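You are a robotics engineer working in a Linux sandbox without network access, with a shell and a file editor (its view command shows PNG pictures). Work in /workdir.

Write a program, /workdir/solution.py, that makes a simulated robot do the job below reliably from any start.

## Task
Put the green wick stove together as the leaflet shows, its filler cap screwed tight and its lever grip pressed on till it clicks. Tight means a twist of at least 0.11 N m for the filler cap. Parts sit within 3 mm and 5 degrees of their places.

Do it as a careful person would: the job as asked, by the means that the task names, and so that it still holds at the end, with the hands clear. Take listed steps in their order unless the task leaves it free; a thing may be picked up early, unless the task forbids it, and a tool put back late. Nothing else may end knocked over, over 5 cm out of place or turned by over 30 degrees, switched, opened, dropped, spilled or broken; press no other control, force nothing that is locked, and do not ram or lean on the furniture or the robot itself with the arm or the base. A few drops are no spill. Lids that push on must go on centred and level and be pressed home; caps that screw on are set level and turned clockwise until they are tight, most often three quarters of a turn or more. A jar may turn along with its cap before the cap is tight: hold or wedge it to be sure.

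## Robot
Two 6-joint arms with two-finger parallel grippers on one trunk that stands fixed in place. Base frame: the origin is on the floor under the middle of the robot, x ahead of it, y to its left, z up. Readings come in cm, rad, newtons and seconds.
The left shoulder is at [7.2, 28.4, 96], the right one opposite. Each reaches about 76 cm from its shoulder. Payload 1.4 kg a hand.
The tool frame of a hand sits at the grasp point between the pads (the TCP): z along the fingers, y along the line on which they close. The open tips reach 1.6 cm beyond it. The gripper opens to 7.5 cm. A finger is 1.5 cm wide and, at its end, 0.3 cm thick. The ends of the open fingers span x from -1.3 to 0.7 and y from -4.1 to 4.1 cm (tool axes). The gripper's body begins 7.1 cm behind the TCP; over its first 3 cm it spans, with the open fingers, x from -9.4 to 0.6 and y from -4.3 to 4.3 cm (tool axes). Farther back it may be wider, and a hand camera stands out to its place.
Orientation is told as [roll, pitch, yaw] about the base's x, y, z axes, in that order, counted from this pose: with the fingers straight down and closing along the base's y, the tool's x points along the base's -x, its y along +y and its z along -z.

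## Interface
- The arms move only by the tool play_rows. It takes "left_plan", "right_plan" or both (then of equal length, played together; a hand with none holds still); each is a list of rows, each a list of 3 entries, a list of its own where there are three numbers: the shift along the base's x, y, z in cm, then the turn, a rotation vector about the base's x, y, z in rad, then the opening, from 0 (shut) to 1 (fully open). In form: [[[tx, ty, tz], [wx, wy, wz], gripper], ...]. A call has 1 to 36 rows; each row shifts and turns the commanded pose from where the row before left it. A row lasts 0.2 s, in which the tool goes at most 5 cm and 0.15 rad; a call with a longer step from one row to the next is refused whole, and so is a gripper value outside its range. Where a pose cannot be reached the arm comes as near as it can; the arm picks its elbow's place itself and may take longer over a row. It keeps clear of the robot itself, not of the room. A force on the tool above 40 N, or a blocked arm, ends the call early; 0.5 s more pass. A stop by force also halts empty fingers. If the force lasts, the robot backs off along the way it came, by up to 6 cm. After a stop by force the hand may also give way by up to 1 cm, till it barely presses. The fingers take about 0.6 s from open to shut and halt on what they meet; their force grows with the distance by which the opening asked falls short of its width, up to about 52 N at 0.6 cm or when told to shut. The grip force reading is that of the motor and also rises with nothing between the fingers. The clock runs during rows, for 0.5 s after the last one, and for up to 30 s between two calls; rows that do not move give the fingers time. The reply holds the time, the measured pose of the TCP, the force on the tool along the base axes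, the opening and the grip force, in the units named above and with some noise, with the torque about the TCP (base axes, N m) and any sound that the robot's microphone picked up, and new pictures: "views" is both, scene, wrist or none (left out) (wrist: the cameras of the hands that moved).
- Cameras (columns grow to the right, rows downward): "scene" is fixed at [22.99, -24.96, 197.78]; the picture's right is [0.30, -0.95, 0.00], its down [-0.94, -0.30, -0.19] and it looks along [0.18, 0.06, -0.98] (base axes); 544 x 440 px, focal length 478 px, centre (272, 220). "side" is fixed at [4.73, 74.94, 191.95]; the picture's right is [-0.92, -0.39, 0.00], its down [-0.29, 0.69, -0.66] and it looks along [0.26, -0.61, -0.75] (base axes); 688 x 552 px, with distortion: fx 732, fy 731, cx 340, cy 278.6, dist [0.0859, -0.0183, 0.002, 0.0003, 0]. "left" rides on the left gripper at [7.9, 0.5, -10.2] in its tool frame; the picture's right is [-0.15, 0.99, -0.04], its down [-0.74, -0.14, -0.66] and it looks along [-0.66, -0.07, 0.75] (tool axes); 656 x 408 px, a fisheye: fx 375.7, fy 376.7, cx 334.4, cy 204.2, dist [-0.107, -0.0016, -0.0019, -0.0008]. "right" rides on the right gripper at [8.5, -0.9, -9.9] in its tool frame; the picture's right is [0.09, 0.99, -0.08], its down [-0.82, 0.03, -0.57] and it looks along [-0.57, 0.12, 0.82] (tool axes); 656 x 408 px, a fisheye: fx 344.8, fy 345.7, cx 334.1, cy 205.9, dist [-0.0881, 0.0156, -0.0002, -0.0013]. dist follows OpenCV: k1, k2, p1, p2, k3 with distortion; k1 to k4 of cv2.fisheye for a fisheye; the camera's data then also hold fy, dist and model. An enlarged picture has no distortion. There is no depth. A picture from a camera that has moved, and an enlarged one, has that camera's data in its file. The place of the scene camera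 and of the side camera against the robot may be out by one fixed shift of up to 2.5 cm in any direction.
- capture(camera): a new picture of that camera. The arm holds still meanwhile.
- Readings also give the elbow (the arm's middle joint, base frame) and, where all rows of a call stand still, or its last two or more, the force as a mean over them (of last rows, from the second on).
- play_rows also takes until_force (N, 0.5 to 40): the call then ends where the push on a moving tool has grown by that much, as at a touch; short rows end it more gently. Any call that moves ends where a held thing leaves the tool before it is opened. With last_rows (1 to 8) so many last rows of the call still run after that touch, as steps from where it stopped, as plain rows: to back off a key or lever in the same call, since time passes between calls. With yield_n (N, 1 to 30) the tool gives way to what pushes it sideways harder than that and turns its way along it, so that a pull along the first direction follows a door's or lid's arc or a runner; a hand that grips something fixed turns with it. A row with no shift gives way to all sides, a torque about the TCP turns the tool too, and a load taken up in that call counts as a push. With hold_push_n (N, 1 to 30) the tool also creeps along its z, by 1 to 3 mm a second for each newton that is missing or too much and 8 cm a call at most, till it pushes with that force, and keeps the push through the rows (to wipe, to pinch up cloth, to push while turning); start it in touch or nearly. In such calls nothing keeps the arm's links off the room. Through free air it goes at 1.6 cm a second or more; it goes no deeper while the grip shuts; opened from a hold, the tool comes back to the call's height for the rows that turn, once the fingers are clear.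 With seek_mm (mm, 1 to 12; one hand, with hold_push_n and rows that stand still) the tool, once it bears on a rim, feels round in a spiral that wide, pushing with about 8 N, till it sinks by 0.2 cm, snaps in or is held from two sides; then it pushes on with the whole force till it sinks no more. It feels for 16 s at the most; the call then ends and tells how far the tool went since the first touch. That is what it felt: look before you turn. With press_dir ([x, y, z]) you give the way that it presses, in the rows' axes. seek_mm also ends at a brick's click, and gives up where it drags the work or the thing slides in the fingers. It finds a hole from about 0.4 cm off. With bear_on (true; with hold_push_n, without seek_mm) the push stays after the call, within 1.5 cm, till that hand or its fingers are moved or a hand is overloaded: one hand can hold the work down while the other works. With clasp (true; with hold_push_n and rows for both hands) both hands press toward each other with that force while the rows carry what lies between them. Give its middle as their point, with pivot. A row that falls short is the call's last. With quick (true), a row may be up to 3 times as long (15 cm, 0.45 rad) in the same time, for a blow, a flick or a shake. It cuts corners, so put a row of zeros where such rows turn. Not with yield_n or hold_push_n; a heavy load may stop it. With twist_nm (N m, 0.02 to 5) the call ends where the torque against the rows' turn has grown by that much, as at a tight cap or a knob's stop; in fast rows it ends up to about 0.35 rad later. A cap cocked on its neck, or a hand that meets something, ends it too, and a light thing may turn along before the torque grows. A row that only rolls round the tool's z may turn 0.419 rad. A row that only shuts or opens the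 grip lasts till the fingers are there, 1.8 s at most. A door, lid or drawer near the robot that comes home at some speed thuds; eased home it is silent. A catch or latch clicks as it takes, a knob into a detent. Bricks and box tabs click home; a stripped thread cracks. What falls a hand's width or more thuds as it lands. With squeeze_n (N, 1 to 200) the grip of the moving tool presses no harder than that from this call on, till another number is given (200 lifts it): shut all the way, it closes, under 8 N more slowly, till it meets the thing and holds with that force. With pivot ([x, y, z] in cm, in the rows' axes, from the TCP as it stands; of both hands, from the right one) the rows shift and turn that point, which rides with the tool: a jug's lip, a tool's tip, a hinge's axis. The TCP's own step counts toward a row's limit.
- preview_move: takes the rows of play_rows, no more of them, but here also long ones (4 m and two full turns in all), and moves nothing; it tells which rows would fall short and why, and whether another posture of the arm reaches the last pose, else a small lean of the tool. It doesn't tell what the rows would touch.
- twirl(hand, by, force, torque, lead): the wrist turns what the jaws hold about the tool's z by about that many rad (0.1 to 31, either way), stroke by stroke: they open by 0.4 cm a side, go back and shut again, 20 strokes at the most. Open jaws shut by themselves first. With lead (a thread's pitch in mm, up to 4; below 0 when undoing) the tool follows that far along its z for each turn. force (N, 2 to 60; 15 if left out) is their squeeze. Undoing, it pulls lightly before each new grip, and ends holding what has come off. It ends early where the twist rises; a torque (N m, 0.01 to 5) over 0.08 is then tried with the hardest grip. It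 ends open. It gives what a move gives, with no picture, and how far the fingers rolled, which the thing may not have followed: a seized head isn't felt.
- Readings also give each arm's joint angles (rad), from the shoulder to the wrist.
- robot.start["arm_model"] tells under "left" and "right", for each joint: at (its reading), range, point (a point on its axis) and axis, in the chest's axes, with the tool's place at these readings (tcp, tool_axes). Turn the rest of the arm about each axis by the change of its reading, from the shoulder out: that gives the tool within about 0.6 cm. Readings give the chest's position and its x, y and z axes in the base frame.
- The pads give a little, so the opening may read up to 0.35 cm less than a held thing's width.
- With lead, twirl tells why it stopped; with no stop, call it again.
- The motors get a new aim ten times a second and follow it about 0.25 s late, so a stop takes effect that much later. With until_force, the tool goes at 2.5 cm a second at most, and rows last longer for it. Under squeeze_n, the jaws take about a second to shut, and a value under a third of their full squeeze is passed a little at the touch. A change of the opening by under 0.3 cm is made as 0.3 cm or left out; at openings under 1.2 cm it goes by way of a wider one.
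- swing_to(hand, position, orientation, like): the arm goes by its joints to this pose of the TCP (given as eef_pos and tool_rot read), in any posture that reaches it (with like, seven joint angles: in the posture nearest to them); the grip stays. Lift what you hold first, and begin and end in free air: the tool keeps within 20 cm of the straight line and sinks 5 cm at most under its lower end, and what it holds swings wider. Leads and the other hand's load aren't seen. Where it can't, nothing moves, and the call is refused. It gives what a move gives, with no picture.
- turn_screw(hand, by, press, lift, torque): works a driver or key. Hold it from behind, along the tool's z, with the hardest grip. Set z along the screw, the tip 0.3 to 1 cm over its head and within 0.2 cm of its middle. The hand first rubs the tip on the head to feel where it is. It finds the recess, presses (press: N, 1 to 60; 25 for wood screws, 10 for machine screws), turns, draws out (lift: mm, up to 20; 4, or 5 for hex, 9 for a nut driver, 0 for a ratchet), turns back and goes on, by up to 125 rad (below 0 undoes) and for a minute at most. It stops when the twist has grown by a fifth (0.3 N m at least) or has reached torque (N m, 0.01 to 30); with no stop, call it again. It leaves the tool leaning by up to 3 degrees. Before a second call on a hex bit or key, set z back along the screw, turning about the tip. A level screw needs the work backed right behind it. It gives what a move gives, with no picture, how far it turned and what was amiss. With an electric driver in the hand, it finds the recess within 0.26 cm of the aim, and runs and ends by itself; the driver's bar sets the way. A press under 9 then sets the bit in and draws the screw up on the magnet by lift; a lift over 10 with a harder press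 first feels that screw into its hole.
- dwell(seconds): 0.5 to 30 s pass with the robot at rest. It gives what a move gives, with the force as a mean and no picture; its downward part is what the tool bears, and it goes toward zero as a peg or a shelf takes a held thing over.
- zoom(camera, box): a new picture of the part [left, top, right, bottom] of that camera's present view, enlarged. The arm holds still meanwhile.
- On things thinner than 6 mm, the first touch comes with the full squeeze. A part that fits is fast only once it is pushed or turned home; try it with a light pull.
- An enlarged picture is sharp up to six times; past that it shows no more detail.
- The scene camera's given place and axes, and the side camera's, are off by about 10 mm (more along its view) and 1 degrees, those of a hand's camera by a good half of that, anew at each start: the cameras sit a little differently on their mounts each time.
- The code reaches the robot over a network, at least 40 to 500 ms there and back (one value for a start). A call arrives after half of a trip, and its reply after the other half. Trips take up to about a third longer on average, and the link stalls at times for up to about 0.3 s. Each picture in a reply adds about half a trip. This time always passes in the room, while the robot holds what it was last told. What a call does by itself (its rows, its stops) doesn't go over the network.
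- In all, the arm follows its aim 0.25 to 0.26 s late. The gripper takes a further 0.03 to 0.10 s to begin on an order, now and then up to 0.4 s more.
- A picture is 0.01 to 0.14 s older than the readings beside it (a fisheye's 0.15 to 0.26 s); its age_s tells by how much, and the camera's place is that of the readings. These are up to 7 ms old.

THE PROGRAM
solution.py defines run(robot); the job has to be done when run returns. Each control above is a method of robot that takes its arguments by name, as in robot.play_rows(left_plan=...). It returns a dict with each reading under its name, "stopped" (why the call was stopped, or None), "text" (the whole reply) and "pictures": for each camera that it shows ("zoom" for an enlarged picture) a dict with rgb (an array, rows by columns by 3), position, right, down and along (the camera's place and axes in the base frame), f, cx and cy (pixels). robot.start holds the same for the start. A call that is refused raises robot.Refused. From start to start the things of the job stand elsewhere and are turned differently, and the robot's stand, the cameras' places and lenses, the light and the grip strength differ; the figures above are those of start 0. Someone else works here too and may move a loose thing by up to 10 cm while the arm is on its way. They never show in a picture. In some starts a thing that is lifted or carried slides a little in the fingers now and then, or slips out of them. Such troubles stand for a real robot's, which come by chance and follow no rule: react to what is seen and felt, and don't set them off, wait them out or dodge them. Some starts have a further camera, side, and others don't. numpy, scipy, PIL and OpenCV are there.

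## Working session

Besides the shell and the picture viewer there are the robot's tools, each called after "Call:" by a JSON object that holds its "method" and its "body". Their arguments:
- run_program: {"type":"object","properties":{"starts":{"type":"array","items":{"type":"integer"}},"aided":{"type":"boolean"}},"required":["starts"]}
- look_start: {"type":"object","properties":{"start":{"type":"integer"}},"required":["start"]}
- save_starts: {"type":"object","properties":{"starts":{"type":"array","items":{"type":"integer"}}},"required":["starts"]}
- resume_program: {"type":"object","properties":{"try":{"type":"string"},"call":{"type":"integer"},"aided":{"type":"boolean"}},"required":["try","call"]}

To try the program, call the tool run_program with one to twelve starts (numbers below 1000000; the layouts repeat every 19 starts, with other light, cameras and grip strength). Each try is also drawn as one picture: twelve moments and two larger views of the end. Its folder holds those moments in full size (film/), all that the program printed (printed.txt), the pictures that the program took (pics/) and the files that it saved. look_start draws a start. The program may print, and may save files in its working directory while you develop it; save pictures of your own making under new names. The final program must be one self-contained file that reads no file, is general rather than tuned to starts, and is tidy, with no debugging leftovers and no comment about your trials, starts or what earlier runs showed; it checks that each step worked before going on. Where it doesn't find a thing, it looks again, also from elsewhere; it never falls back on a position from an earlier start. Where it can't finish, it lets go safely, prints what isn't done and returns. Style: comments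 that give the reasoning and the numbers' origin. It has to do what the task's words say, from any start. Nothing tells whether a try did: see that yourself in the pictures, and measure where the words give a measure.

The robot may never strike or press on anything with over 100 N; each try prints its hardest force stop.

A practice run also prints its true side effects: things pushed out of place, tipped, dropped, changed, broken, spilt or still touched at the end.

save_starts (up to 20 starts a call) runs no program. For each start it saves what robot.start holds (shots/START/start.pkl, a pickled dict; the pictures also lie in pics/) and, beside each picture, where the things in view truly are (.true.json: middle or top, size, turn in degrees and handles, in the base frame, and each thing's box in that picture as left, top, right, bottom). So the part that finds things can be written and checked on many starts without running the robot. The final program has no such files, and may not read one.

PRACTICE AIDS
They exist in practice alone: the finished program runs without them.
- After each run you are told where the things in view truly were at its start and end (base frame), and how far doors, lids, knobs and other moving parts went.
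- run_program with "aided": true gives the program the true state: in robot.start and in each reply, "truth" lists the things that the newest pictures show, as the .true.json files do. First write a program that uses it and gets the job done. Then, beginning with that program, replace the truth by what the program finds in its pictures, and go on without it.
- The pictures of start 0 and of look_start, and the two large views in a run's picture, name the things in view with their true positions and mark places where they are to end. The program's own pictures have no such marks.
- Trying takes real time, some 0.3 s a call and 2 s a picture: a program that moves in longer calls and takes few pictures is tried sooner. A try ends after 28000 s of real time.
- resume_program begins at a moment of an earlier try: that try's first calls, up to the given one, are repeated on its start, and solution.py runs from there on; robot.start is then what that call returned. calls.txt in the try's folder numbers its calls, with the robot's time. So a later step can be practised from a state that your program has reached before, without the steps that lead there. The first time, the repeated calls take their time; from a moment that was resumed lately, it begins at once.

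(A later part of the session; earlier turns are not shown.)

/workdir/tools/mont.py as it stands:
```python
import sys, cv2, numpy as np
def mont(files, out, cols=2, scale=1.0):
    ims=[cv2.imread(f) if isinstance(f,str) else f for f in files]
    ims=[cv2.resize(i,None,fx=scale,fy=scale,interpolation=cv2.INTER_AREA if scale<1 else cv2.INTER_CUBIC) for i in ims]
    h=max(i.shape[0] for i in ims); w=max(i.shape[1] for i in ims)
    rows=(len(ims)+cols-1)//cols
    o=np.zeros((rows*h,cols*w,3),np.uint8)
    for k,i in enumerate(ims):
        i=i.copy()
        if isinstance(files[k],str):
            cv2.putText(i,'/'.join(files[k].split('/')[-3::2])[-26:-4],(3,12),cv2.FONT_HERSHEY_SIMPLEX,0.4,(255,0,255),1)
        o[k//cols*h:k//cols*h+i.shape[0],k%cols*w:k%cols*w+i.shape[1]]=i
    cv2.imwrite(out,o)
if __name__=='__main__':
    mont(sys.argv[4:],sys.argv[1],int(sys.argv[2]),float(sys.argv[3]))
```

View /workdir/tmp/a.png

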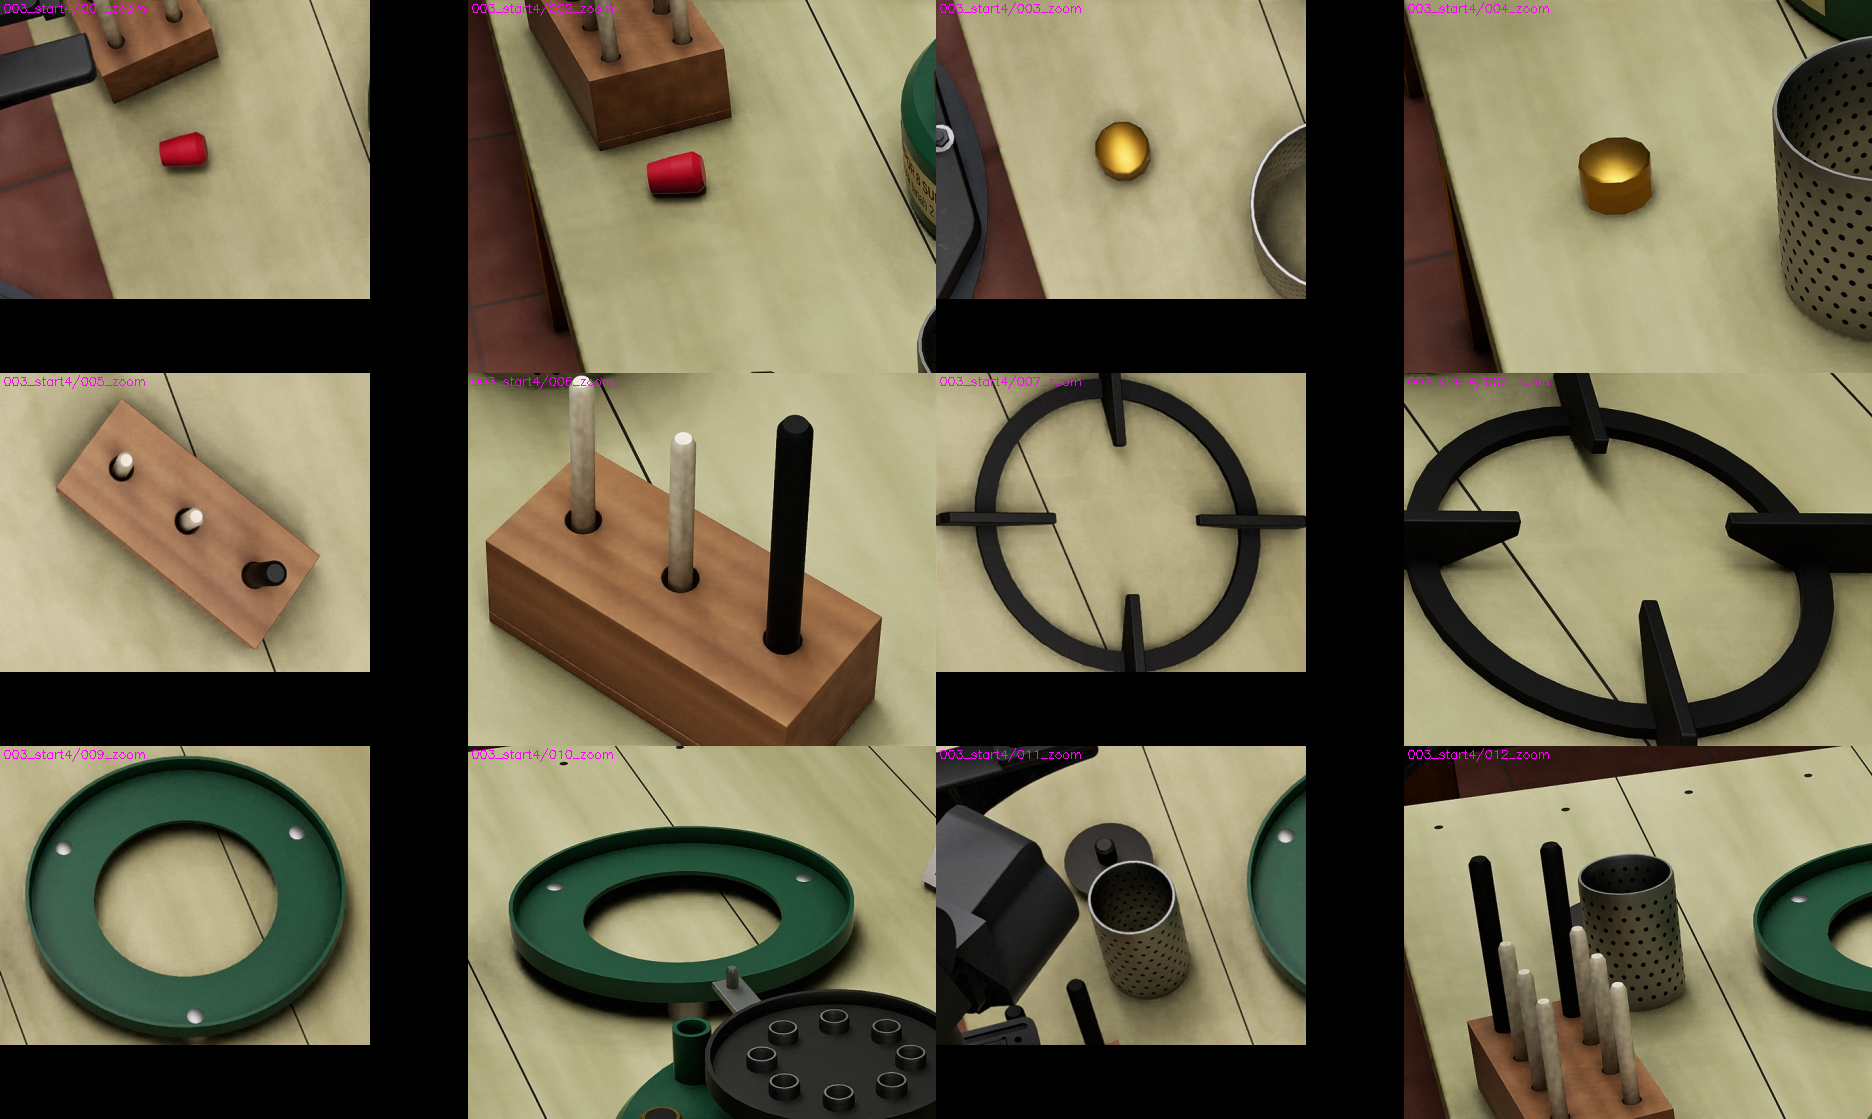

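View /workdir/tmp/b.png

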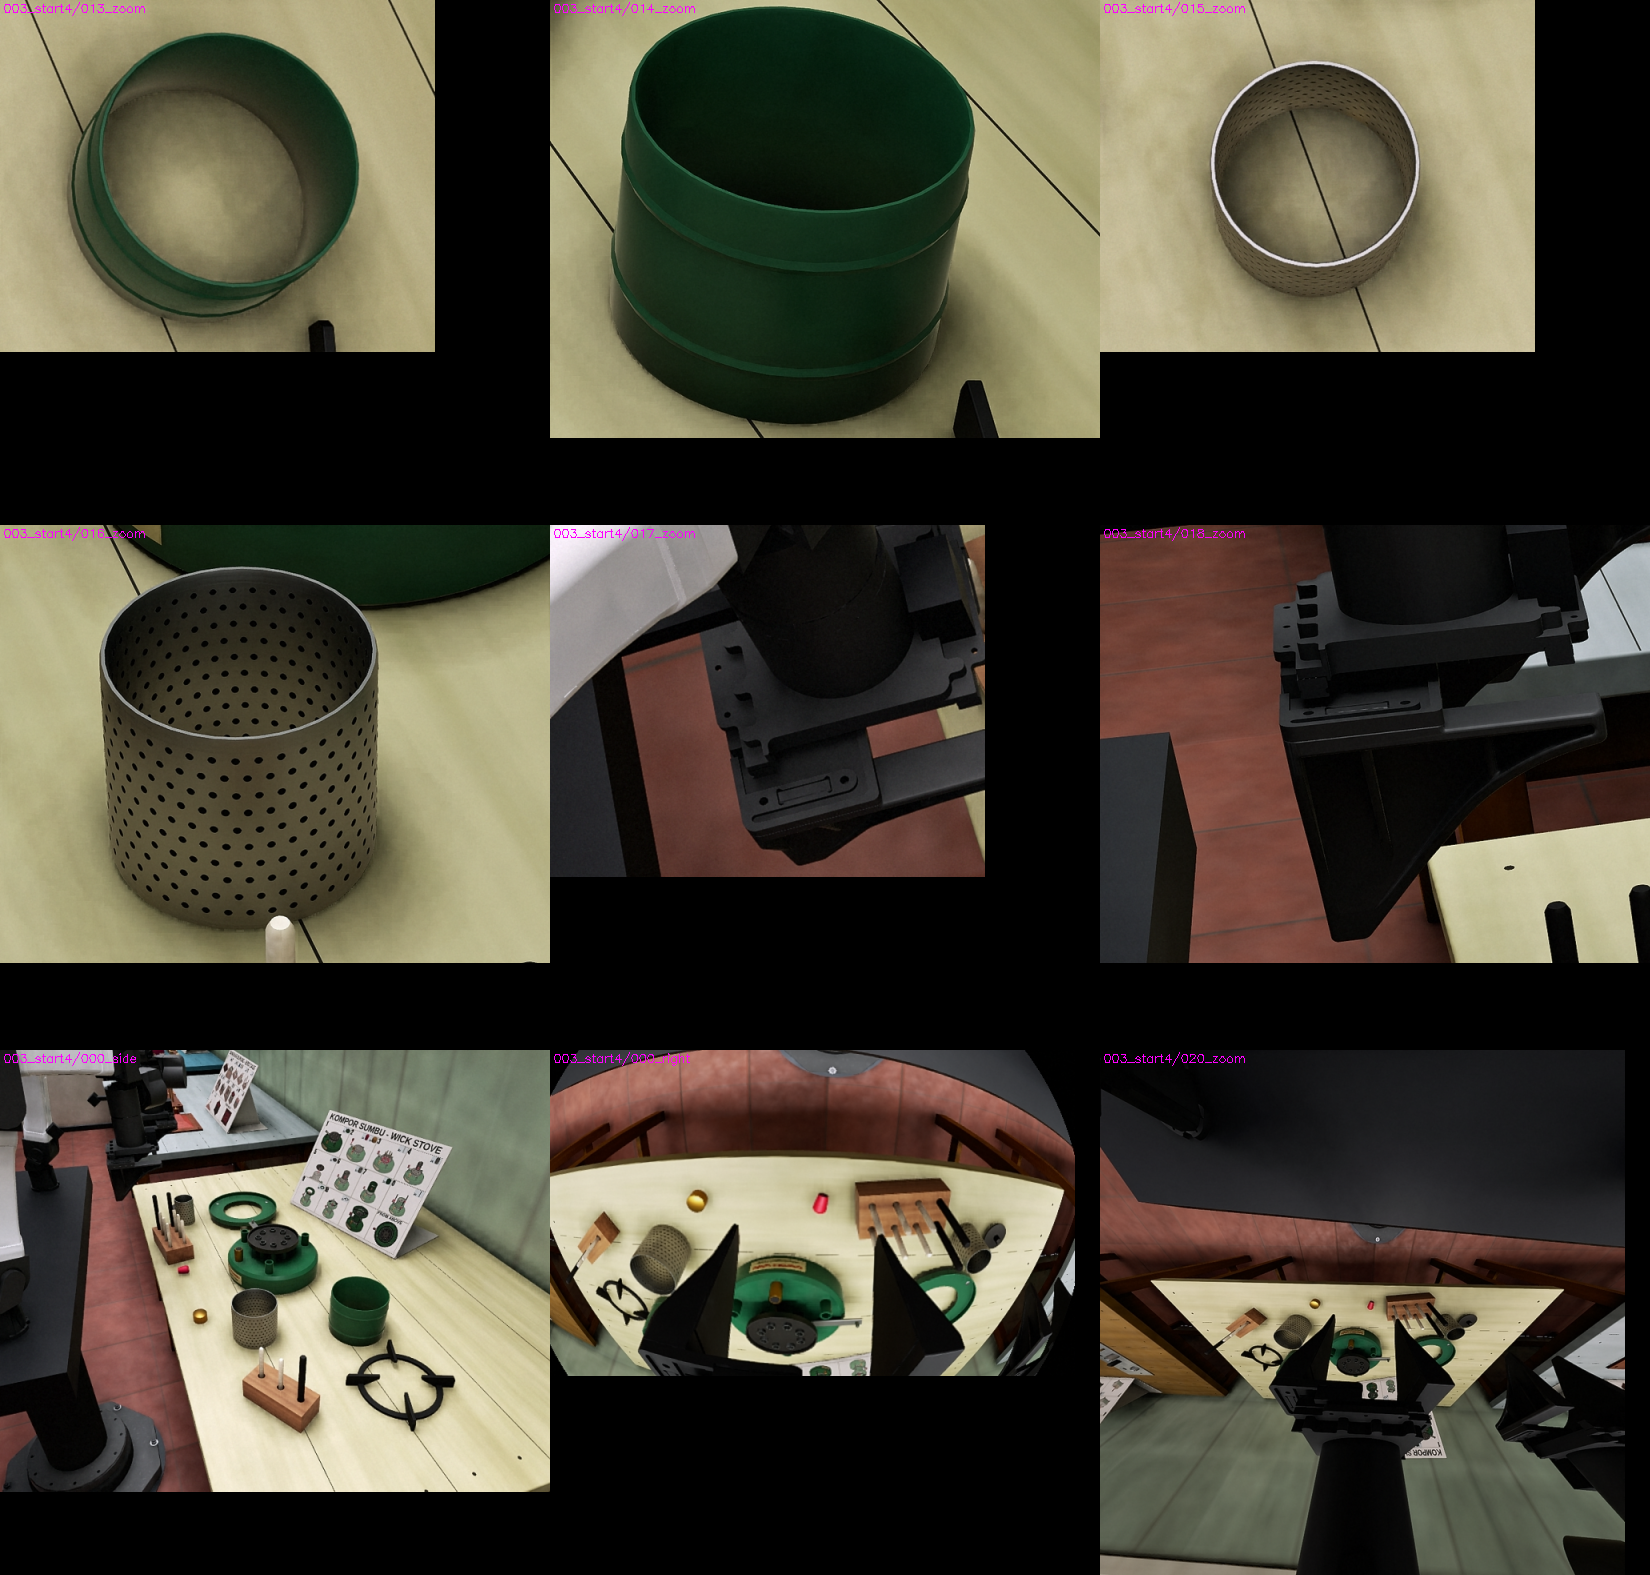

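```bash
cd /workdir; mkdir -p src exp; cat > exp/base.py <<'EOF'
import numpy as np, pickle, time
from scipy.spatial.transform import Rotation as Ro
np.set_printoptions(precision=3,suppress=True,linewidth=200)
DOWN=np.diag([-1.,1,-1])
def rot(v): return Ro.from_rotvec(v).as_matrix()
def log(R): return Ro.from_matrix(R).as_rotvec()
def toolR(yaw,tilt): return rot([0,0,yaw])@rot([0,-tilt,0])@DOWN
def pose(r,h): return np.array(r[h+'_eef_pos'],float), Ro.from_euler('xyz',r[h+'_tool_rot']).as_matrix()@DOWN
class X:
    def __init__(s,robot):
        s.robot=robot; s.r=robot.start; s.g={'left':1,'right':1}; s.log=[]; s.n=0
        s.cmd={h:pose(s.r,h) for h in s.g}
        s.rec('start',s.r)
    def rec(s,tag,r):
        if 'time_s' in r: s.r=r
        d={k:v for k,v in s.r.items() if k not in('pictures',)}
        d['pics']={c:{k:v for k,v in p.items() if k!='rgb'} for c,p in r.get('pictures',{}).items()}
        d['truth']=r.get('truth'); d['tag']=tag; d['n']=s.n; d['cmd']=dict(s.cmd); s.n+=1; s.log.append(d); return r
    def step(s,h,dp,w=(0,0,0),g=None,rest=0,v=3.,tag='',**kw):
        dp=np.array(dp,float); w=np.array(w,float)
        if g is not None: s.g[h]=g
        n=int(max(1,np.ceil(np.linalg.norm(dp)/v),np.ceil(np.linalg.norm(w)/.12)))
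        rows=[[list(dp/n),list(w/n),s.g[h]]]*n+[[[0,0,0],[0,0,0],s.g[h]]]*rest
        s.cmd[h]=(s.cmd[h][0]+dp,rot(w)@s.cmd[h][1])
        r=s.rec(tag,s.robot.play_rows(**{h+'_plan':rows},**kw))
        if r['stopped']: print('STOP',r['stopped'])
        return r
    def rows(s,h,rows,tag='',**kw):
        for dp,w in rows: s.cmd[h]=(s.cmd[h][0]+dp,rot(w)@s.cmd[h][1])
        r=s.rec(tag,s.robot.play_rows(**{h+'_plan':[[list(map(float,a)),list(map(float,b)),s.g[h]] for a,b in rows]},**kw))
        if r['stopped']: print('STOP',r['stopped'])
        return r
    def go(s,h,p,R,**kw):
        return s.step(h,np.array(p)-s.cmd[h][0],log(R@s.cmd[h][1].T),**kw)
    def zoom(s,c,box,tag=''): return s.rec(tag or 'zoom '+c,s.robot.zoom(camera=c,box=[float(b) for b in box]))
    def cap(s,c): return s.rec('cap '+c,s.robot.capture(camera=c))
    def show(s,h,t=''):
        p,R=pose(s.r,h); print(t,s.r['time_s'],'p',p,'err',p-s.cmd[h][0],np.degrees(log(R@s.cmd[h][1].T)).round(2),'F',s.r[h+'_ft_force'],'q',s.r[h+'_joint angles'])
    def save(s): pickle.dump(s.log,open('log.pkl','wb'))
EOF
cat > solution.py <<'EOF'
import sys; sys.path.insert(0,'/workdir/exp')
from base import *
def run(robot):
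    x=X(robot); h='right'
    t=time.time()
    x.go(h,[42,-22,97],toolR(0.3,0.7)); x.show(h); print(x.r['text'])
    for i in range(2): x.step(h,[0,0,0]); x.show(h,'rest')
    for ax in range(3):
        for sg,n in ((1,8),(-1,12)):
            for i in range(n):
                d=np.zeros(3); d[ax]=sg*0.1
                x.step(h,d); 
                if i%2: x.show(h,f'{ax} {sg}')
    print(time.time()-t)
    print(robot.preview_move(right_plan=[[[30,0,20],[0,0,0],1]])['text'])
    x.save()
EOF
```

```text
(no output)
```

Call:
{"method": "run_program", "body": {"starts": [2]}}

```text
start 2: the program ran to its end; ended at 59 s after 64 calls; force stops 0; side effects: none; picture: runs/004_start2/film.png
truly, at the start (base frame, cm): stove tank middle [46.0, -19.1, 79.8], turned 162.0 degrees; stove wick middle [24.2, -55.9, 80.8], turned 20.0 degrees; stove wick middle [23.8, -59.5, 80.8], turned -120.0 degrees; stove wick middle [23.4, -63.1, 80.8], turned -145.0 degrees; stove wick middle [23.1, -66.7, 80.8], turned -8.0 degrees; stove wick middle [28.2, -56.4, 80.8], turned 13.0 degrees; stove wick middle [27.8, -59.9, 80.8], turned -138.0 degrees; stove wick middle [27.4, -63.5, 80.8], turned 151.0 degrees; stove wick middle [27.0, -67.1, 80.8], turned -31.0 degrees; narrow burner sleeve middle [38.1, 28.7, 78.7], turned -10.0 degrees; wide burner sleeve middle [29.6, -39.3, 79.2], turned -91.0 degrees; heat shield middle [49.9, -44.4, 79.7], turned -20.0 degrees; flame spreader middle [52.5, 25.5, 76.1], turned 109.0 degrees; stove post middle [29.6, 5.0, 82.5], turned -3.0 degrees; stove post middle [30.3, 0.5, 82.5], turned -24.0 degrees; stove post middle [30.9, -3.9, 82.5], turned 59.0 degrees
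truly, at the end (base frame, cm): stove tank middle [46.0, -19.1, 79.8], turned 162.0 degrees; stove wick middle [24.2, -55.9, 80.8], turned 20.0 degrees; stove wick middle [23.8, -59.5, 80.8], turned -120.0 degrees; stove wick middle [23.4, -63.1, 80.8], turned -145.0 degrees; stove wick middle [23.1, -66.7, 80.8], turned -8.0 degrees; stove wick middle [28.2, -56.4, 80.8], turned 13.0 degrees; stove wick middle [27.8, -59.9, 80.8], turned -138.0 degrees; stove wick middle [27.4, -63.5, 80.8], turned 151.0 degrees; stove wick middle [27.0, -67.1, 80.8], turned -31.0 degrees; narrow burner sleeve middle [38.1, 28.7, 78.7], turned -10.0 degrees; wide burner sleeve middle [29.6, -39.3, 79.2], turned -91.0 degrees; heat shield middle [49.9, -44.4, 79.7], turned -20.0 degrees; flame spreader middle [52.5, 25.5, 76.1], turned 109.0 degrees; stove post middle [29.6, 5.0, 82.5], turned -3.0 degrees; stove post middle [30.3, 0.5, 82.5], turned -24.0 degrees; stove post middle [30.9, -3.9, 82.5], turned 59.0 degrees
.14 0.02] F [-0.4, 0.6, 0.0] q [0.22, -0.091, 0.0, 2.066, 0.469, 1.518, -0.059]
1 -1 34.0 p [ 41.5  -21.52  96.92] err [-0.1   0.08 -0.08] [ 0.05  0.14 -0.1 ] F [0.0, -0.2, 0.0] q [0.218, -0.091, 0.0, 2.066, 0.469, 1.518, -0.061]
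1 -1 35.7 p [ 41.55 -21.78  96.9 ] err [-0.05  0.02 -0.1 ] [-0.03  0.11 -0.29] F [2.6, 2.4, 0.2] q [0.209, -0.093, 0.0, 2.066, 0.469, 1.517, -0.065]
1 -1 37.5 p [ 41.63 -22.05  96.95] err [ 0.03 -0.05 -0.05] [-0.12  0.08 -0.36] F [0.9, 1.1, 0.4] q [0.202, -0.093, 0.0, 2.066, 0.471, 1.513, -0.072]
1 -1 39.2 p [ 41.66 -22.24  96.92] err [ 0.06 -0.04 -0.08] [-0.16  0.07 -0.4 ] F [0.9, 1.4, -0.1] q [0.195, -0.093, 0.0, 2.066, 0.471, 1.51, -0.077]
1 -1 41.0 p [ 41.69 -22.38  96.94] err [ 0.09  0.02 -0.06] [-0.16  0.07 -0.4 ] F [0.8, 0.0, -0.1] q [0.19, -0.093, 0.0, 2.066, 0.471, 1.508, -0.08]
2 1 42.8 p [ 41.6  -22.41  96.96] err [ 0.   -0.01 -0.24] [-0.22  0.11 -0.43] F [-1.1, 0.2, -0.9] q [0.19, -0.094, 0.0, 2.066, 0.476, 1.508, -0.08]
2 1 44.5 p [ 41.57 -22.41  97.  ] err [-0.03 -0.01 -0.4 ] [-0.25  0.22 -0.43] F [-0.2, 0.1, -0.8] q [0.19, -0.094, 0.0, 2.065, 0.48, 1.508, -0.08]
2 1 46.4 p [ 41.69 -22.45  97.41] err [ 0.09 -0.05 -0.19] [-0.16  0.07 -0.4 ] F [-0.1, 0.6, -0.4] q [0.188, -0.096, 0.0, 2.051, 0.49, 1.506, -0.082]
2 1 48.1 p [ 41.63 -22.44  97.51] err [ 0.03 -0.04 -0.29] [-0.21  0.24 -0.4 ] F [-0.6, -0.2, -0.2] q [0.19, -0.096, 0.0, 2.046, 0.499, 1.506, -0.082]
2 -1 49.9 p [ 41.62 -22.41  97.5 ] err [ 0.02 -0.01 -0.1 ] [-0.21  0.24 -0.28] F [0.5, 0.3, 0.3] q [0.19, -0.096, 0.0, 2.046, 0.499, 1.508, -0.082]
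2 -1 51.6 p [ 41.61 -22.39  97.39] err [ 0.01  0.01 -0.01] [-0.28  0.15 -0.36] F [0.5, -0.2, 1.0] q [0.192, -0.096, 0.0, 2.051, 0.494, 1.508, -0.08]
2 -1 53.4 p [ 41.6  -22.45  97.24] err [ 0.   -0.05  0.04] [-0.24  0.17 -0.32] F [-0.4, -0.2, 0.1] q [0.19, -0.096, 0.0, 2.058, 0.487, 1.506, -0.082]
2 -1 55.2 p [ 41.6  -22.45  97.03] err [ 0.   -0.05  0.03] [-0.19  0.18 -0.4 ] F [0.5, 1.1, 0.9] q [0.188, -0.096, 0.0, 2.066, 0.476, 1.506, -0.082]
2 -1 57.0 p [ 41.66 -22.43  96.96] err [ 0.06 -0.03  0.16] [-0.21 -0.06 -0.36] F [0.5, 0.3, 0.5] q [0.19, -0.096, 0.0, 2.07, 0.469, 1.506, -0.082]
2 -1 58.8 p [ 41.59 -22.46  96.75] err [-0.01 -0.06  0.15] [-0.21 -0.06 -0.36] F [0.0, 0.8, 0.0] q [0.188, -0.096, 0.0, 2.079, 0.463, 1.506, -0.082]
32.62731862068176
right hand would fall short: row 1 (row 1: the arm can't take that pose from this posture; short by 15.2 cm and 0.0 rad; no clear posture reaches the last pose from here)
```

```bash
cd /workdir; head -42 runs/004_start2/printed.txt | cut -c1-170
```

```text
 3.6 p [ 41.77 -22.07  96.85] err [-0.23 -0.07 -0.15] [-0.08  0.1   0.25] F [-1.7, -0.3, -0.8] q [0.197, -0.086, 0.0, 2.063, 0.469, 1.503, -0.084]
time_s: 3.6
left_eef_pos: [30.44, 29.92, 101.94]
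left_tool_rot: [0.002, 0.012, -0.009]
left_ft_force: [-0.2, 0.0, -0.2]
left_moment: [0.0, -0.01, 0.01]
left_finger_gap: 7.5
left_gripper_force: 0.1
left_joint angles: [0.005, 0.082, 0.0, 1.585, 1.485, 1.573, -0.003]
left_elbow: [10.18, 29.99, 122.3]
right_eef_pos: [41.77, -22.07, 96.85]
right_tool_rot: [-0.001, -0.698, 0.305]
right_ft_force: [-1.7, -0.3, -0.8]
right_moment: [0.01, 0.05, 0.08]
right_finger_gap: 7.5
right_gripper_force: 0.1
right_joint angles: [0.197, -0.086, 0.0, 2.063, 0.469, 1.503, -0.084]
right_elbow: [5.8, -30.01, 122.3]
right joints allow a turn about the tool's z of: [2.094, -1.92]
chest position: [-0.0, 0.01, 96.01]
chest axes: [[1.0, 0.0, 0.0], [0.0, 1.0, 0.0], [0.0, 0.0, 1.0]]
rest 4.5 p [ 41.75 -22.06  96.85] err [-0.25 -0.06 -0.15] [-0.03  0.11  0.4 ] F [-0.9, 0.1, -0.5] q [0.197, -0.086, 0.0, 2.063, 0.469, 1.501, -0.084]
rest 5.5 p [ 41.75 -22.06  96.85] err [-0.25 -0.06 -0.15] [-0.03  0.11  0.4 ] F [-1.0, -0.2, -0.6] q [0.197, -0.086, 0.0, 2.063, 0.469, 1.501, -0.084]
0 1 7.3 p [ 41.98 -22.05  96.91] err [-0.22 -0.05 -0.09] [-0.03  0.11  0.29] F [-0.8, -1.3, -0.3] q [0.195, -0.077, 0.0, 2.054, 0.469, 1.501, -0.086]
0 1 9.0 p [ 42.2  -22.11  96.83] err [-0.2  -0.11 -0.17] [-0.07  0.22  0.23] F [-1.1, 1.0, -0.1] q [0.192, -0.068, 0.0, 2.049, 0.469, 1.499, -0.086]
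0 1 10.9 p [ 42.39 -22.07  96.86] err [-0.21 -0.07 -0.14] [-0.07  0.22  0.23] F [-0.8, 1.1, 0.0] q [0.194, -0.061, 0.0, 2.04, 0.469, 1.499, -0.086]
0 1 12.7 p [ 42.57 -22.07  96.9 ] err [-0.23 -0.07 -0.1 ] [-0.07  0.22  0.23] F [-2.9, -0.1, -2.0] q [0.192, -0.054, 0.0, 2.033, 0.469, 1.499, -0.086]
0 -1 14.4 p [ 42.53 -21.98  96.92] err [-0.07  0.02 -0.08] [-0.03  0.11  0.34] F [-0.3, 0.0, 0.1] q [0.195, -0.056, 0.0, 2.033, 0.469, 1.501, -0.086]
0 -1 16.2 p [ 42.45 -21.99  96.98] err [ 0.05  0.01 -0.02] [-0.    0.    0.29] F [0.8, 0.4, -0.2] q [0.195, -0.061, 0.0, 2.037, 0.469, 1.501, -0.086]
0 -1 18.0 p [ 42.36 -22.01  96.94] err [ 0.16 -0.01 -0.06] [-0.03  0.11  0.34] F [0.9, -0.5, -0.7] q [0.195, -0.063, 0.0, 2.04, 0.469, 1.501, -0.086]
0 -1 19.8 p [ 42.09 -22.04  96.88] err [ 0.09 -0.04 -0.12] [0.05 0.14 0.07] F [0.9, -0.3, 1.2] q [0.195, -0.073, 0.0, 2.051, 0.469, 1.501, -0.08]
0 -1 21.5 p [ 41.96 -21.97  96.99] err [ 0.16  0.03 -0.01] [0.08 0.03 0.19] F [0.3, -0.9, 0.6] q [0.199, -0.079, 0.0, 2.054, 0.469, 1.503, -0.079]
0 -1 23.3 p [ 41.64 -22.    96.97] err [ 0.04  0.   -0.03] [0.08 0.03 0.07] F [2.1, -0.3, 0.1] q [0.201, -0.093, 0.0, 2.066, 0.471, 1.504, -0.077]
1 1 25.1 p [ 41.59 -21.83  96.91] err [-0.01 -0.03 -0.09] [0.05 0.14 0.07] F [0.6, -0.3, 0.1] q [0.206, -0.091, 0.0, 2.066, 0.471, 1.508, -0.073]
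1 1 26.9 p [ 41.54 -21.68  96.91] err [-0.06 -0.08 -0.09] [0.05 0.14 0.07] F [-0.3, -0.4, 0.1] q [0.211, -0.091, 0.0, 2.066, 0.469, 1.513, -0.068]
1 1 28.6 p [ 41.51 -21.45  96.9 ] err [-0.09 -0.05 -0.1 ] [0.05 0.14 0.07] F [-0.2, 0.0, 0.3] q [0.22, -0.091, 0.0, 2.066, 0.469, 1.518, -0.061]
1 1 30.4 p [ 41.48 -21.33  96.92] err [-0.12 -0.13 -0.08] [0.05 0.14 0.07] F [-0.1, -0.3, -0.5] q [0.223, -0.091, 0.0, 2.066, 0.469, 1.518, -0.059]
1 -1 32.2 p [ 41.47 -21.4   96.9 ] err [-0.13 -0.   -0.1 ] [0.05 0.14 0.02] F [-0.4, 0.6, 0.0] q [0.22, -0.091, 0.0, 2.066, 0.469, 1.518, -0.059]
1 -1 34.0 p [ 41.5  -21.52  96.92] err [-0.1   0.08 -0.08] [ 0.05  0.14 -0.1 ] F [0.0, -0.2, 0.0] q [0.218, -0.091, 0.0, 2.066, 0.469, 1.518, -0.061]
1 -1 35.7 p [ 41.55 -21.78  96.9 ] err [-0.05  0.02 -0.1 ] [-0.03  0.11 -0.29] F [2.6, 2.4, 0.2] q [0.209, -0.093, 0.0, 2.066, 0.469, 1.517, -0.065]
1 -1 37.5 p [ 41.63 -22.05  96.95] err [ 0.03 -0.05 -0.05] [-0.12  0.08 -0.36] F [0.9, 1.1, 0.4] q [0.202, -0.093, 0.0, 2.066, 0.471, 1.513, -0.072]
1 -1 39.2 p [ 41.66 -22.24  96.92] err [ 0.06 -0.04 -0.08] [-0.16  0.07 -0.4 ] F [0.9, 1.4, -0.1] q [0.195, -0.093, 0.0, 2.066, 0.471, 1.51, -0.077]
```

```bash
cd /workdir
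cat > exp/kin.py <<'EOF'
from base import *
class Kin:
    def __init__(s,start,h):
        m=start['arm_model'][h]; C=np.array(start['chest axes']).T; c=np.array(start['chest position'])
        k=[0,1,3,4,5,6]
        s.at=np.array(m['at'])[k]; s.lim=np.array(m['range'])[k]
        s.P=np.array(m['point'])[k]@C.T+c; s.A=np.array(m['axis'])[k]@C.T; s.A/=np.linalg.norm(s.A,axis=1)[:,None]
        s.tcp=C@m['tcp']+c; s.R=Ro.from_matrix(C@np.array(m['tool_axes']).T).as_matrix()
    def fk(s,q,full=False):
        R=np.eye(3); t=np.zeros(3); P=[];A=[]
        for i in range(6):
            P.append(R@s.P[i]+t); A.append(R@s.A[i])
            Q=rot(s.A[i]*(q[i]-s.at[i])); t=t+R@(s.P[i]-Q@s.P[i]); R=R@Q
        if full: return R@s.tcp+t,R@s.R,np.array(P),np.array(A)
        return R@s.tcp+t,R@s.R
    def ik(s,p,R,q):
        q=q.copy()
        for i in range(40):
            p1,R1,P,A=s.fk(q,True)
            e=np.r_[p-p1,20*log(R@R1.T)]
            if np.linalg.norm(e)<1e-3: return q
            J=np.r_[np.cross(A,p1-P).T,20*A.T]
            d=np.linalg.solve(J.T@J+.1*np.eye(6),J.T@e); d*=min(1,.3/np.abs(d).max())
            q=np.clip(q+d,s.lim[:,0]+.05,s.lim[:,1]-.05)
def qof(r,h): return np.array(r[h+'_joint angles'])[[0,1,3,4,5,6]]
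def fish(p,xy):
    xy=np.atleast_2d(xy); r=np.linalg.norm(xy,axis=1)+1e-9; t=np.arctan(r); k=p['dist']
    d=t*(1+k[0]*t**2+k[1]*t**4+k[2]*t**6+k[3]*t**8)/r
    return xy*d[:,None]*[p['f'],p['fy']]+[p['cx'],p['cy']]
def mount(start,h):
    p,R=pose(start,h); c=start['pictures'][h]
    return R.T@(c['position']-p),R.T@np.array([c['right'],c['down'],c['along']]).T
def zoom_at(x,cam,X,rad):
    st=x.robot.start; c=st['pictures'][cam]; H,W=c['rgb'].shape[:2]
    if cam in('left','right'):
        mp,mR=mount(st,cam); p,R=pose(x.r,cam); d=(R@mR).T@(X-p-R@mp); n=d[:2]/d[2]; h=rad/d[2]
        uv=fish(c,[n-[h,0],n+[h,0],n]); box=[max(0,uv[0,0]),np.clip(uv[2,1]-6,0,H-12),min(W,uv[1,0]),np.clip(uv[2,1]+6,12,H)]
    else:
        d=np.array([c['right'],c['down'],c['along']])@(X-c['position']); u,v=d[:2]/d[2]*c['f']+[c['cx'],c['cy']]; h=rad/d[2]*c['f']
        box=[max(0,u-h),max(0,v-h),min(W,u+h),min(H,v+h)]
    return x.zoom(cam,box)
EOF
cat > solution.py <<'EOF'
import sys; sys.path.insert(0,'/workdir/exp')
from kin import *
def run(robot):
    x=X(robot); rng=np.random.default_rng(0)
    t=[t for t in robot.start['truth'] if t['name']=='stove tank'][0]; T=np.array(t['centre'])+[0,0,1]
    park={'left':[20,55,101],'right':[20,-55,101]}
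    for h in park: x.go(h,pose(x.r,h)[0]*[1,1,0]+[0,0,100],toolR(0,.3)); x.go(h,park[h],toolR(np.sign(park[h][1])*1.0,.3))
    for c in('scene','side'): x.cap(c); zoom_at(x,c,T,14)
    for h in park:
        K=Kin(robot.start,h); mp,mR=mount(robot.start,h); n=0
        for it in range(20000):
            if n>=24: break
            p=np.r_[T[:2]+rng.uniform(-30,30,2),rng.uniform(96,112)]
            if p[0]<26 or abs(p[1]-K.P[0,1])>50: continue
            R=toolR(rng.uniform(-2,2),rng.uniform(-.2,1.0))@rot([rng.uniform(-.5,.5),0,0])
            cam=p+R@mp; d=(R@mR).T@(T-cam)
            if cam[2]<96 or cam[0]<20 or d[2]<15 or abs(d[0]/d[2])>.5 or not -.5<d[1]/d[2]<.15: continue
            p0,R0=x.cmd[h]; q=qof(x.r,h); w=log(R@R0.T)
            for a in np.linspace(0,1,8):
                q=K.ik(p0+a*(p-p0),rot(a*w)@R0,q)
                if q is None: break
            if q is None: continue
            x.go(h,p,R,rest=1); x.show(h); zoom_at(x,h,T,14); n+=1
            if n%6==0: zoom_at(x,'scene',p-R[:,2]*5,13); zoom_at(x,'side',p-R[:,2]*5,13)
        x.go(h,[32,K.P[0,1],102],toolR(0,.5)); x.go(h,park[h],toolR(np.sign(park[h][1])*1.0,.3))
    x.save()
EOF
```

```text
(no output)
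```

Call:
{"method": "run_program", "body": {"starts": [13,0], "aided": true}}

```text
start 13: the program ran to its end; ended at 192 s after 124 calls; force stops 0; side effects: none; picture: runs/005_start13/film.png
truly, at the start (base frame, cm): stove tank middle [40.8, -4.5, 79.2], turned -90.0 degrees; stove wick middle [27.0, 27.4, 80.2], turned -14.0 degrees; stove wick middle [26.3, 23.9, 80.2], turned -21.0 degrees; stove wick middle [25.5, 20.5, 80.2], turned -80.0 degrees; stove wick middle [24.7, 17.1, 80.2], turned -176.0 degrees; stove wick middle [30.9, 26.5, 80.2], turned -165.0 degrees; stove wick middle [30.1, 23.1, 80.2], turned -58.0 degrees; stove wick middle [29.3, 19.6, 80.2], turned 58.0 degrees; stove wick middle [28.5, 16.2, 80.2], turned -20.0 degrees; narrow burner sleeve middle [38.7, 47.0, 78.1], turned 117.0 degrees; wide burner sleeve middle [28.8, -27.0, 78.6], turned 98.0 degrees; heat shield middle [49.0, -25.5, 79.1], turned 24.0 degrees; flame spreader middle [30.2, 34.0, 75.6], turned -76.0 degrees; stove post middle [28.2, -39.6, 81.9], turned 87.0 degrees; stove post middle [30.4, -43.4, 81.9], turned -95.0 degrees; stove post middle [32.5, -47.3, 81.9], turned 116.0 degrees
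truly, at the end (base frame, cm): stove tank middle [40.8, -4.5, 79.2], turned -90.0 degrees; stove wick middle [27.0, 27.4, 80.2], turned -14.0 degrees; stove wick middle [26.3, 23.9, 80.2], turned -21.0 degrees; stove wick middle [25.5, 20.5, 80.2], turned -80.0 degrees; stove wick middle [24.7, 17.1, 80.2], turned -176.0 degrees; stove wick middle [30.9, 26.5, 80.2], turned -165.0 degrees; stove wick middle [30.1, 23.1, 80.2], turned -58.0 degrees; stove wick middle [29.3, 19.6, 80.2], turned 58.0 degrees; stove wick middle [28.5, 16.2, 80.2], turned -20.0 degrees; narrow burner sleeve middle [38.7, 47.0, 78.1], turned 117.0 degrees; wide burner sleeve middle [28.8, -27.0, 78.6], turned 98.0 degrees; heat shield middle [49.0, -25.5, 79.1], turned 24.0 degrees; flame spreader middle [30.2, 34.0, 75.6], turned -76.0 degrees; stove post middle [28.2, -39.6, 81.9], turned 87.0 degrees; stove post middle [30.4, -43.4, 81.9], turned -95.0 degrees; stove post middle [32.5, -47.3, 81.9], turned 116.0 degrees
08 -15.9   97.3 ] err [0.118 0.073 0.024] [-0.17  0.07  0.25] F [0.0, 0.7, -1.0] q [0.604, -0.237, 0.0, 2.121, 0.716, 1.803, 0.148]
 123.9 p [ 39.37 -19.37  97.67] err [0.025 0.151 0.04 ] [ 0.4   0.05 -0.07] F [-1.5, -1.2, 0.2] q [0.492, 0.175, 0.0, 1.686, 1.012, 1.808, -0.625]
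 126.6 p [ 35.17 -10.13  96.19] err [ 0.1   -0.02  -0.046] [-0.27  0.2   0.21] F [0.8, 0.4, 1.1] q [0.459, 0.061, 0.0, 1.88, 0.771, 1.14, -0.55]
 132.2 p [46.86 -7.54 98.95] err [ 0.076 -0.01   0.125] [ 0.1  -0.33  0.22] F [-2.0, -1.6, -0.2] q [0.384, 0.419, 0.0, 1.351, 1.044, 1.501, 1.747]
 136.9 p [ 35.25 -25.2   97.35] err [ 0.206 -0.148 -0.199] [ 0.13  0.33 -0.3 ] F [-2.9, 1.8, -1.7] q [-0.084, 0.11, 0.0, 1.784, 1.14, 0.988, -0.545]
 141.5 p [ 28.94 -13.03 102.08] err [ 0.225 -0.082 -0.041] [ 0.31 -0.22 -0.18] F [0.2, -0.1, 0.2] q [0.435, 0.038, 0.0, 1.642, 1.407, 1.475, 1.257]
 146.4 p [ 36.67 -16.35 101.18] err [ 0.129 -0.2   -0.161] [ 0.1   0.4  -0.26] F [0.1, 0.1, 0.2] q [0.382, -0.089, 0.0, 1.831, 0.894, 1.337, -0.67]
 149.2 p [ 34.65 -16.8   99.76] err [ 0.176 -0.165 -0.077] [ 0.44 -0.29 -0.46] F [1.6, 1.8, 0.6] q [0.639, 0.298, 0.0, 1.457, 1.417, 1.796, -0.7]
 152.1 p [ 29.06 -19.06  99.49] err [ 0.184 -0.175 -0.071] [-0.09  0.39  0.22] F [0.0, 0.1, 1.1] q [0.428, -0.321, 0.0, 2.054, 0.965, 1.445, -0.401]
 155.1 p [ 51.91 -14.85 101.5 ] err [ 0.059 -0.319  0.079] [ 0.28  0.1  -0.55] F [4.8, 1.8, 2.0] q [0.443, 0.785, 0.0, 0.62, 1.48, 1.693, -1.138]
 158.2 p [ 29.94 -15.64 103.31] err [ 0.183 -0.204 -0.208] [-0.35  0.23  0.14] F [1.1, 0.7, 0.8] q [0.403, -0.084, 0.0, 1.7, 1.253, 1.175, -0.695]
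 161.9 p [ 34.65 -34.07 102.03] err [ 0.154 -0.189 -0.146] [ 0.16 -0.02 -0.14] F [-0.7, -0.3, 0.0] q [-0.248, -0.017, 0.0, 1.676, 1.309, 1.157, -1.117]
 165.3 p [ 39.26  -8.45 100.04] err [ 0.072 -0.26  -0.122] [ 0.52  0.19 -0.42] F [0.0, -0.1, -0.7] q [0.737, 0.298, 0.0, 1.442, 1.164, 1.705, -1.264]
 171.1 p [ 34.14  -6.34 104.94] err [ 0.311 -0.15  -0.189] [-0.16  0.02 -0.03] F [1.6, 0.0, 0.7] q [0.642, 0.251, 0.0, 1.257, 1.41, 1.696, 1.25]
 175.8 p [ 38.39 -34.55 101.  ] err [ 0.236 -0.201 -0.187] [-0.11  0.22 -0.43] F [-0.1, -0.1, -0.3] q [-0.241, -0.03, 0.0, 1.758, 1.136, 1.122, -1.459]
 180.2 p [ 33.13 -12.97  98.31] err [ 0.288 -0.166  0.194] [ 0.33 -0.27  0.09] F [0.7, 0.1, -0.2] q [0.478, -0.206, 0.0, 2.072, 0.744, 1.632, 0.96]
 184.6 p [ 26.96 -20.16 105.83] err [ 0.436 -0.159 -0.304] [ 0.07  0.3  -0.55] F [0.5, 0.4, 1.1] q [0.408, -0.374, 0.0, 1.833, 1.264, 1.342, -0.794]

start 0: the program ran to its end; ended at 179 s after 124 calls; force stops 0; side effects: none; picture: runs/005_start0/film.png
truly, at the start (base frame, cm): stove tank middle [50.5, -11.5, 79.2], turned -81.0 degrees; stove wick middle [28.0, 4.2, 80.1], turned 105.0 degrees; stove wick middle [40.4, -59.6, 80.1], turned 179.0 degrees; stove wick middle [39.7, -56.3, 80.1], turned 44.0 degrees; stove wick middle [39.0, -53.0, 80.1], turned -53.0 degrees; stove wick middle [37.4, -63.7, 80.1], turned 39.0 degrees; stove wick middle [27.9, 8.4, 80.1], turned -17.0 degrees; stove wick middle [36.0, -57.1, 80.1], turned 74.0 degrees; stove wick middle [28.1, 0.0, 80.1], turned -172.0 degrees; narrow burner sleeve middle [44.0, 29.2, 78.2], turned 163.0 degrees; wide burner sleeve middle [59.2, -40.3, 78.6], turned -24.0 degrees; heat shield middle [30.2, -42.5, 79.1], turned 149.0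 degrees; flame spreader middle [30.3, 15.9, 75.8], turned 24.0 degrees; stove post middle [35.4, -53.8, 81.8], turned -132.0 degrees; stove post middle [36.7, -60.4, 81.8], turned -91.0 degrees; stove post middle [41.1, -63.0, 81.8], turned -69.0 degrees
truly, at the end (base frame, cm): stove tank middle [50.5, -11.5, 79.2], turned -81.0 degrees; stove wick middle [28.0, 4.2, 80.1], turned 105.0 degrees; stove wick middle [40.4, -59.6, 80.1], turned 179.0 degrees; stove wick middle [39.7, -56.3, 80.1], turned 44.0 degrees; stove wick middle [39.0, -53.0, 80.1], turned -53.0 degrees; stove wick middle [37.4, -63.7, 80.1], turned 39.0 degrees; stove wick middle [27.9, 8.4, 80.1], turned -17.0 degrees; stove wick middle [36.0, -57.1, 80.1], turned 74.0 degrees; stove wick middle [28.1, 0.0, 80.1], turned -172.0 degrees; narrow burner sleeve middle [44.0, 29.2, 78.2], turned 163.0 degrees; wide burner sleeve middle [59.2, -40.3, 78.6], turned -24.0 degrees; heat shield middle [30.2, -42.5, 79.1], turned 149.0 degrees; flame spreader middle [30.3, 15.9, 75.8], turned 24.0 degrees; stove post middle [35.4, -53.8, 81.8], turned -132.0 degrees; stove post middle [36.7, -60.4, 81.8], turned -91.0 degrees; stove post middle [41.1, -63.0, 81.8], turned -69.0 degrees
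 34.23 -22.46 101.74] err [-0.169  0.155  0.099] [-0.21 -0.29  0.15] F [-1.8, 0.4, -2.3] q [0.03, 0.082, 0.0, 1.632, 1.274, 1.192, 0.133]
 125.6 p [ 38.33 -31.4   98.81] err [-0.031  0.242  0.029] [ 0.29  0.12 -0.25] F [1.3, 0.7, 0.9] q [-0.042, 0.147, 0.0, 1.618, 1.187, 1.405, -0.7]
 127.5 p [ 44.68 -31.97  97.68] err [-0.064  0.082  0.131] [-0.56 -0.6   0.15] F [-2.7, 0.6, -0.5] q [-0.225, 0.543, 0.0, 1.189, 1.382, 0.988, -0.723]
 130.4 p [ 46.26 -23.12 101.23] err [ 0.019  0.03  -0.111] [ 0.38  0.33 -0.11] F [0.7, 0.7, -0.2] q [0.105, 0.227, 0.0, 1.484, 1.0, 1.206, -0.929]
 133.5 p [ 39.31 -15.7   99.73] err [ 0.049 -0.099  0.009] [-0.22 -0.05  0.07] F [1.3, -0.2, 0.8] q [0.244, 0.192, 0.0, 1.583, 1.03, 1.272, 0.229]
 137.7 p [ 44.03 -23.58  99.82] err [-0.144  0.055 -0.017] [ 0.14  0.42 -0.34] F [2.3, 0.1, 1.4] q [0.358, 0.51, 0.0, 1.159, 1.452, 1.798, -0.99]
 140.2 p [ 38.58 -25.81  99.57] err [0.004 0.075 0.009] [-0.1  -0.07  0.27] F [-0.3, 0.2, -0.7] q [0.08, -0.019, 0.0, 1.796, 0.977, 1.304, -0.73]
 144.3 p [ 37.13   8.59 107.07] err [0.117 0.138 0.358] [-0.   -0.26  0.03] F [0.0, -0.4, 0.0] q [0.843, 0.489, 0.0, 0.946, 1.232, 1.684, 1.705]
 147.6 p [ 38.97 -15.89  99.09] err [ 0.2   -0.059 -0.027] [-0.54 -0.08 -0.17] F [0.9, 0.8, 0.5] q [0.435, 0.007, 0.0, 1.822, 0.782, 1.691, 0.206]
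 149.9 p [ 48.7   -6.81 101.5 ] err [ 0.273 -0.339 -0.322] [-0.29  0.1   0.14] F [-1.1, -1.4, -2.1] q [0.426, 0.749, 0.0, 0.663, 1.381, 1.546, 0.775]
 153.4 p [ 37.63 -40.49  99.93] err [-0.123  0.099  0.555] [-0.43 -0.19 -0.39] F [-0.2, 1.6, -0.7] q [-0.578, 0.354, 0.0, 1.412, 1.477, 0.817, -1.136]
 156.1 p [ 37.2  -28.69 107.6 ] err [-0.057  0.014  0.251] [ 0.23  0.02 -0.3 ] F [-0.8, 0.8, -2.1] q [-0.126, -0.162, 0.0, 1.67, 1.101, 1.087, -0.695]
 160.4 p [ 41.11  -2.74 103.32] err [0.142 0.187 0.319] [0.03 0.21 0.08] F [-1.4, -1.1, -1.1] q [0.794, 0.483, 0.0, 1.056, 1.436, 2.166, 1.951]
 164.7 p [ 40.87 -22.22 101.39] err [-0.076  0.099  0.232] [-0.05 -0.62 -0.24] F [0.4, -0.1, 0.0] q [0.229, 0.157, 0.0, 1.52, 1.117, 1.466, -0.497]
 167.2 p [ 35.23 -17.09 100.91] err [ 0.22  -0.102  0.01 ] [-0.12 -0.1  -0.12] F [-0.9, 0.9, -0.3] q [0.332, 0.075, 0.0, 1.63, 1.15, 1.494, 0.328]
 169.4 p [ 33.84 -15.23  97.73] err [-0.05   0.107  0.099] [-0.31  0.44  0.2 ] F [2.5, -0.5, 1.2] q [0.351, -0.113, 0.0, 1.988, 0.848, 1.51, 0.848]
 172.9 p [ 31.47 -10.85  98.65] err [0.023 0.102 0.085] [ 0.74 -0.29 -0.57] F [0.5, -0.3, -0.1] q [0.686, 0.335, 0.0, 1.407, 1.384, 1.635, -0.059]
```

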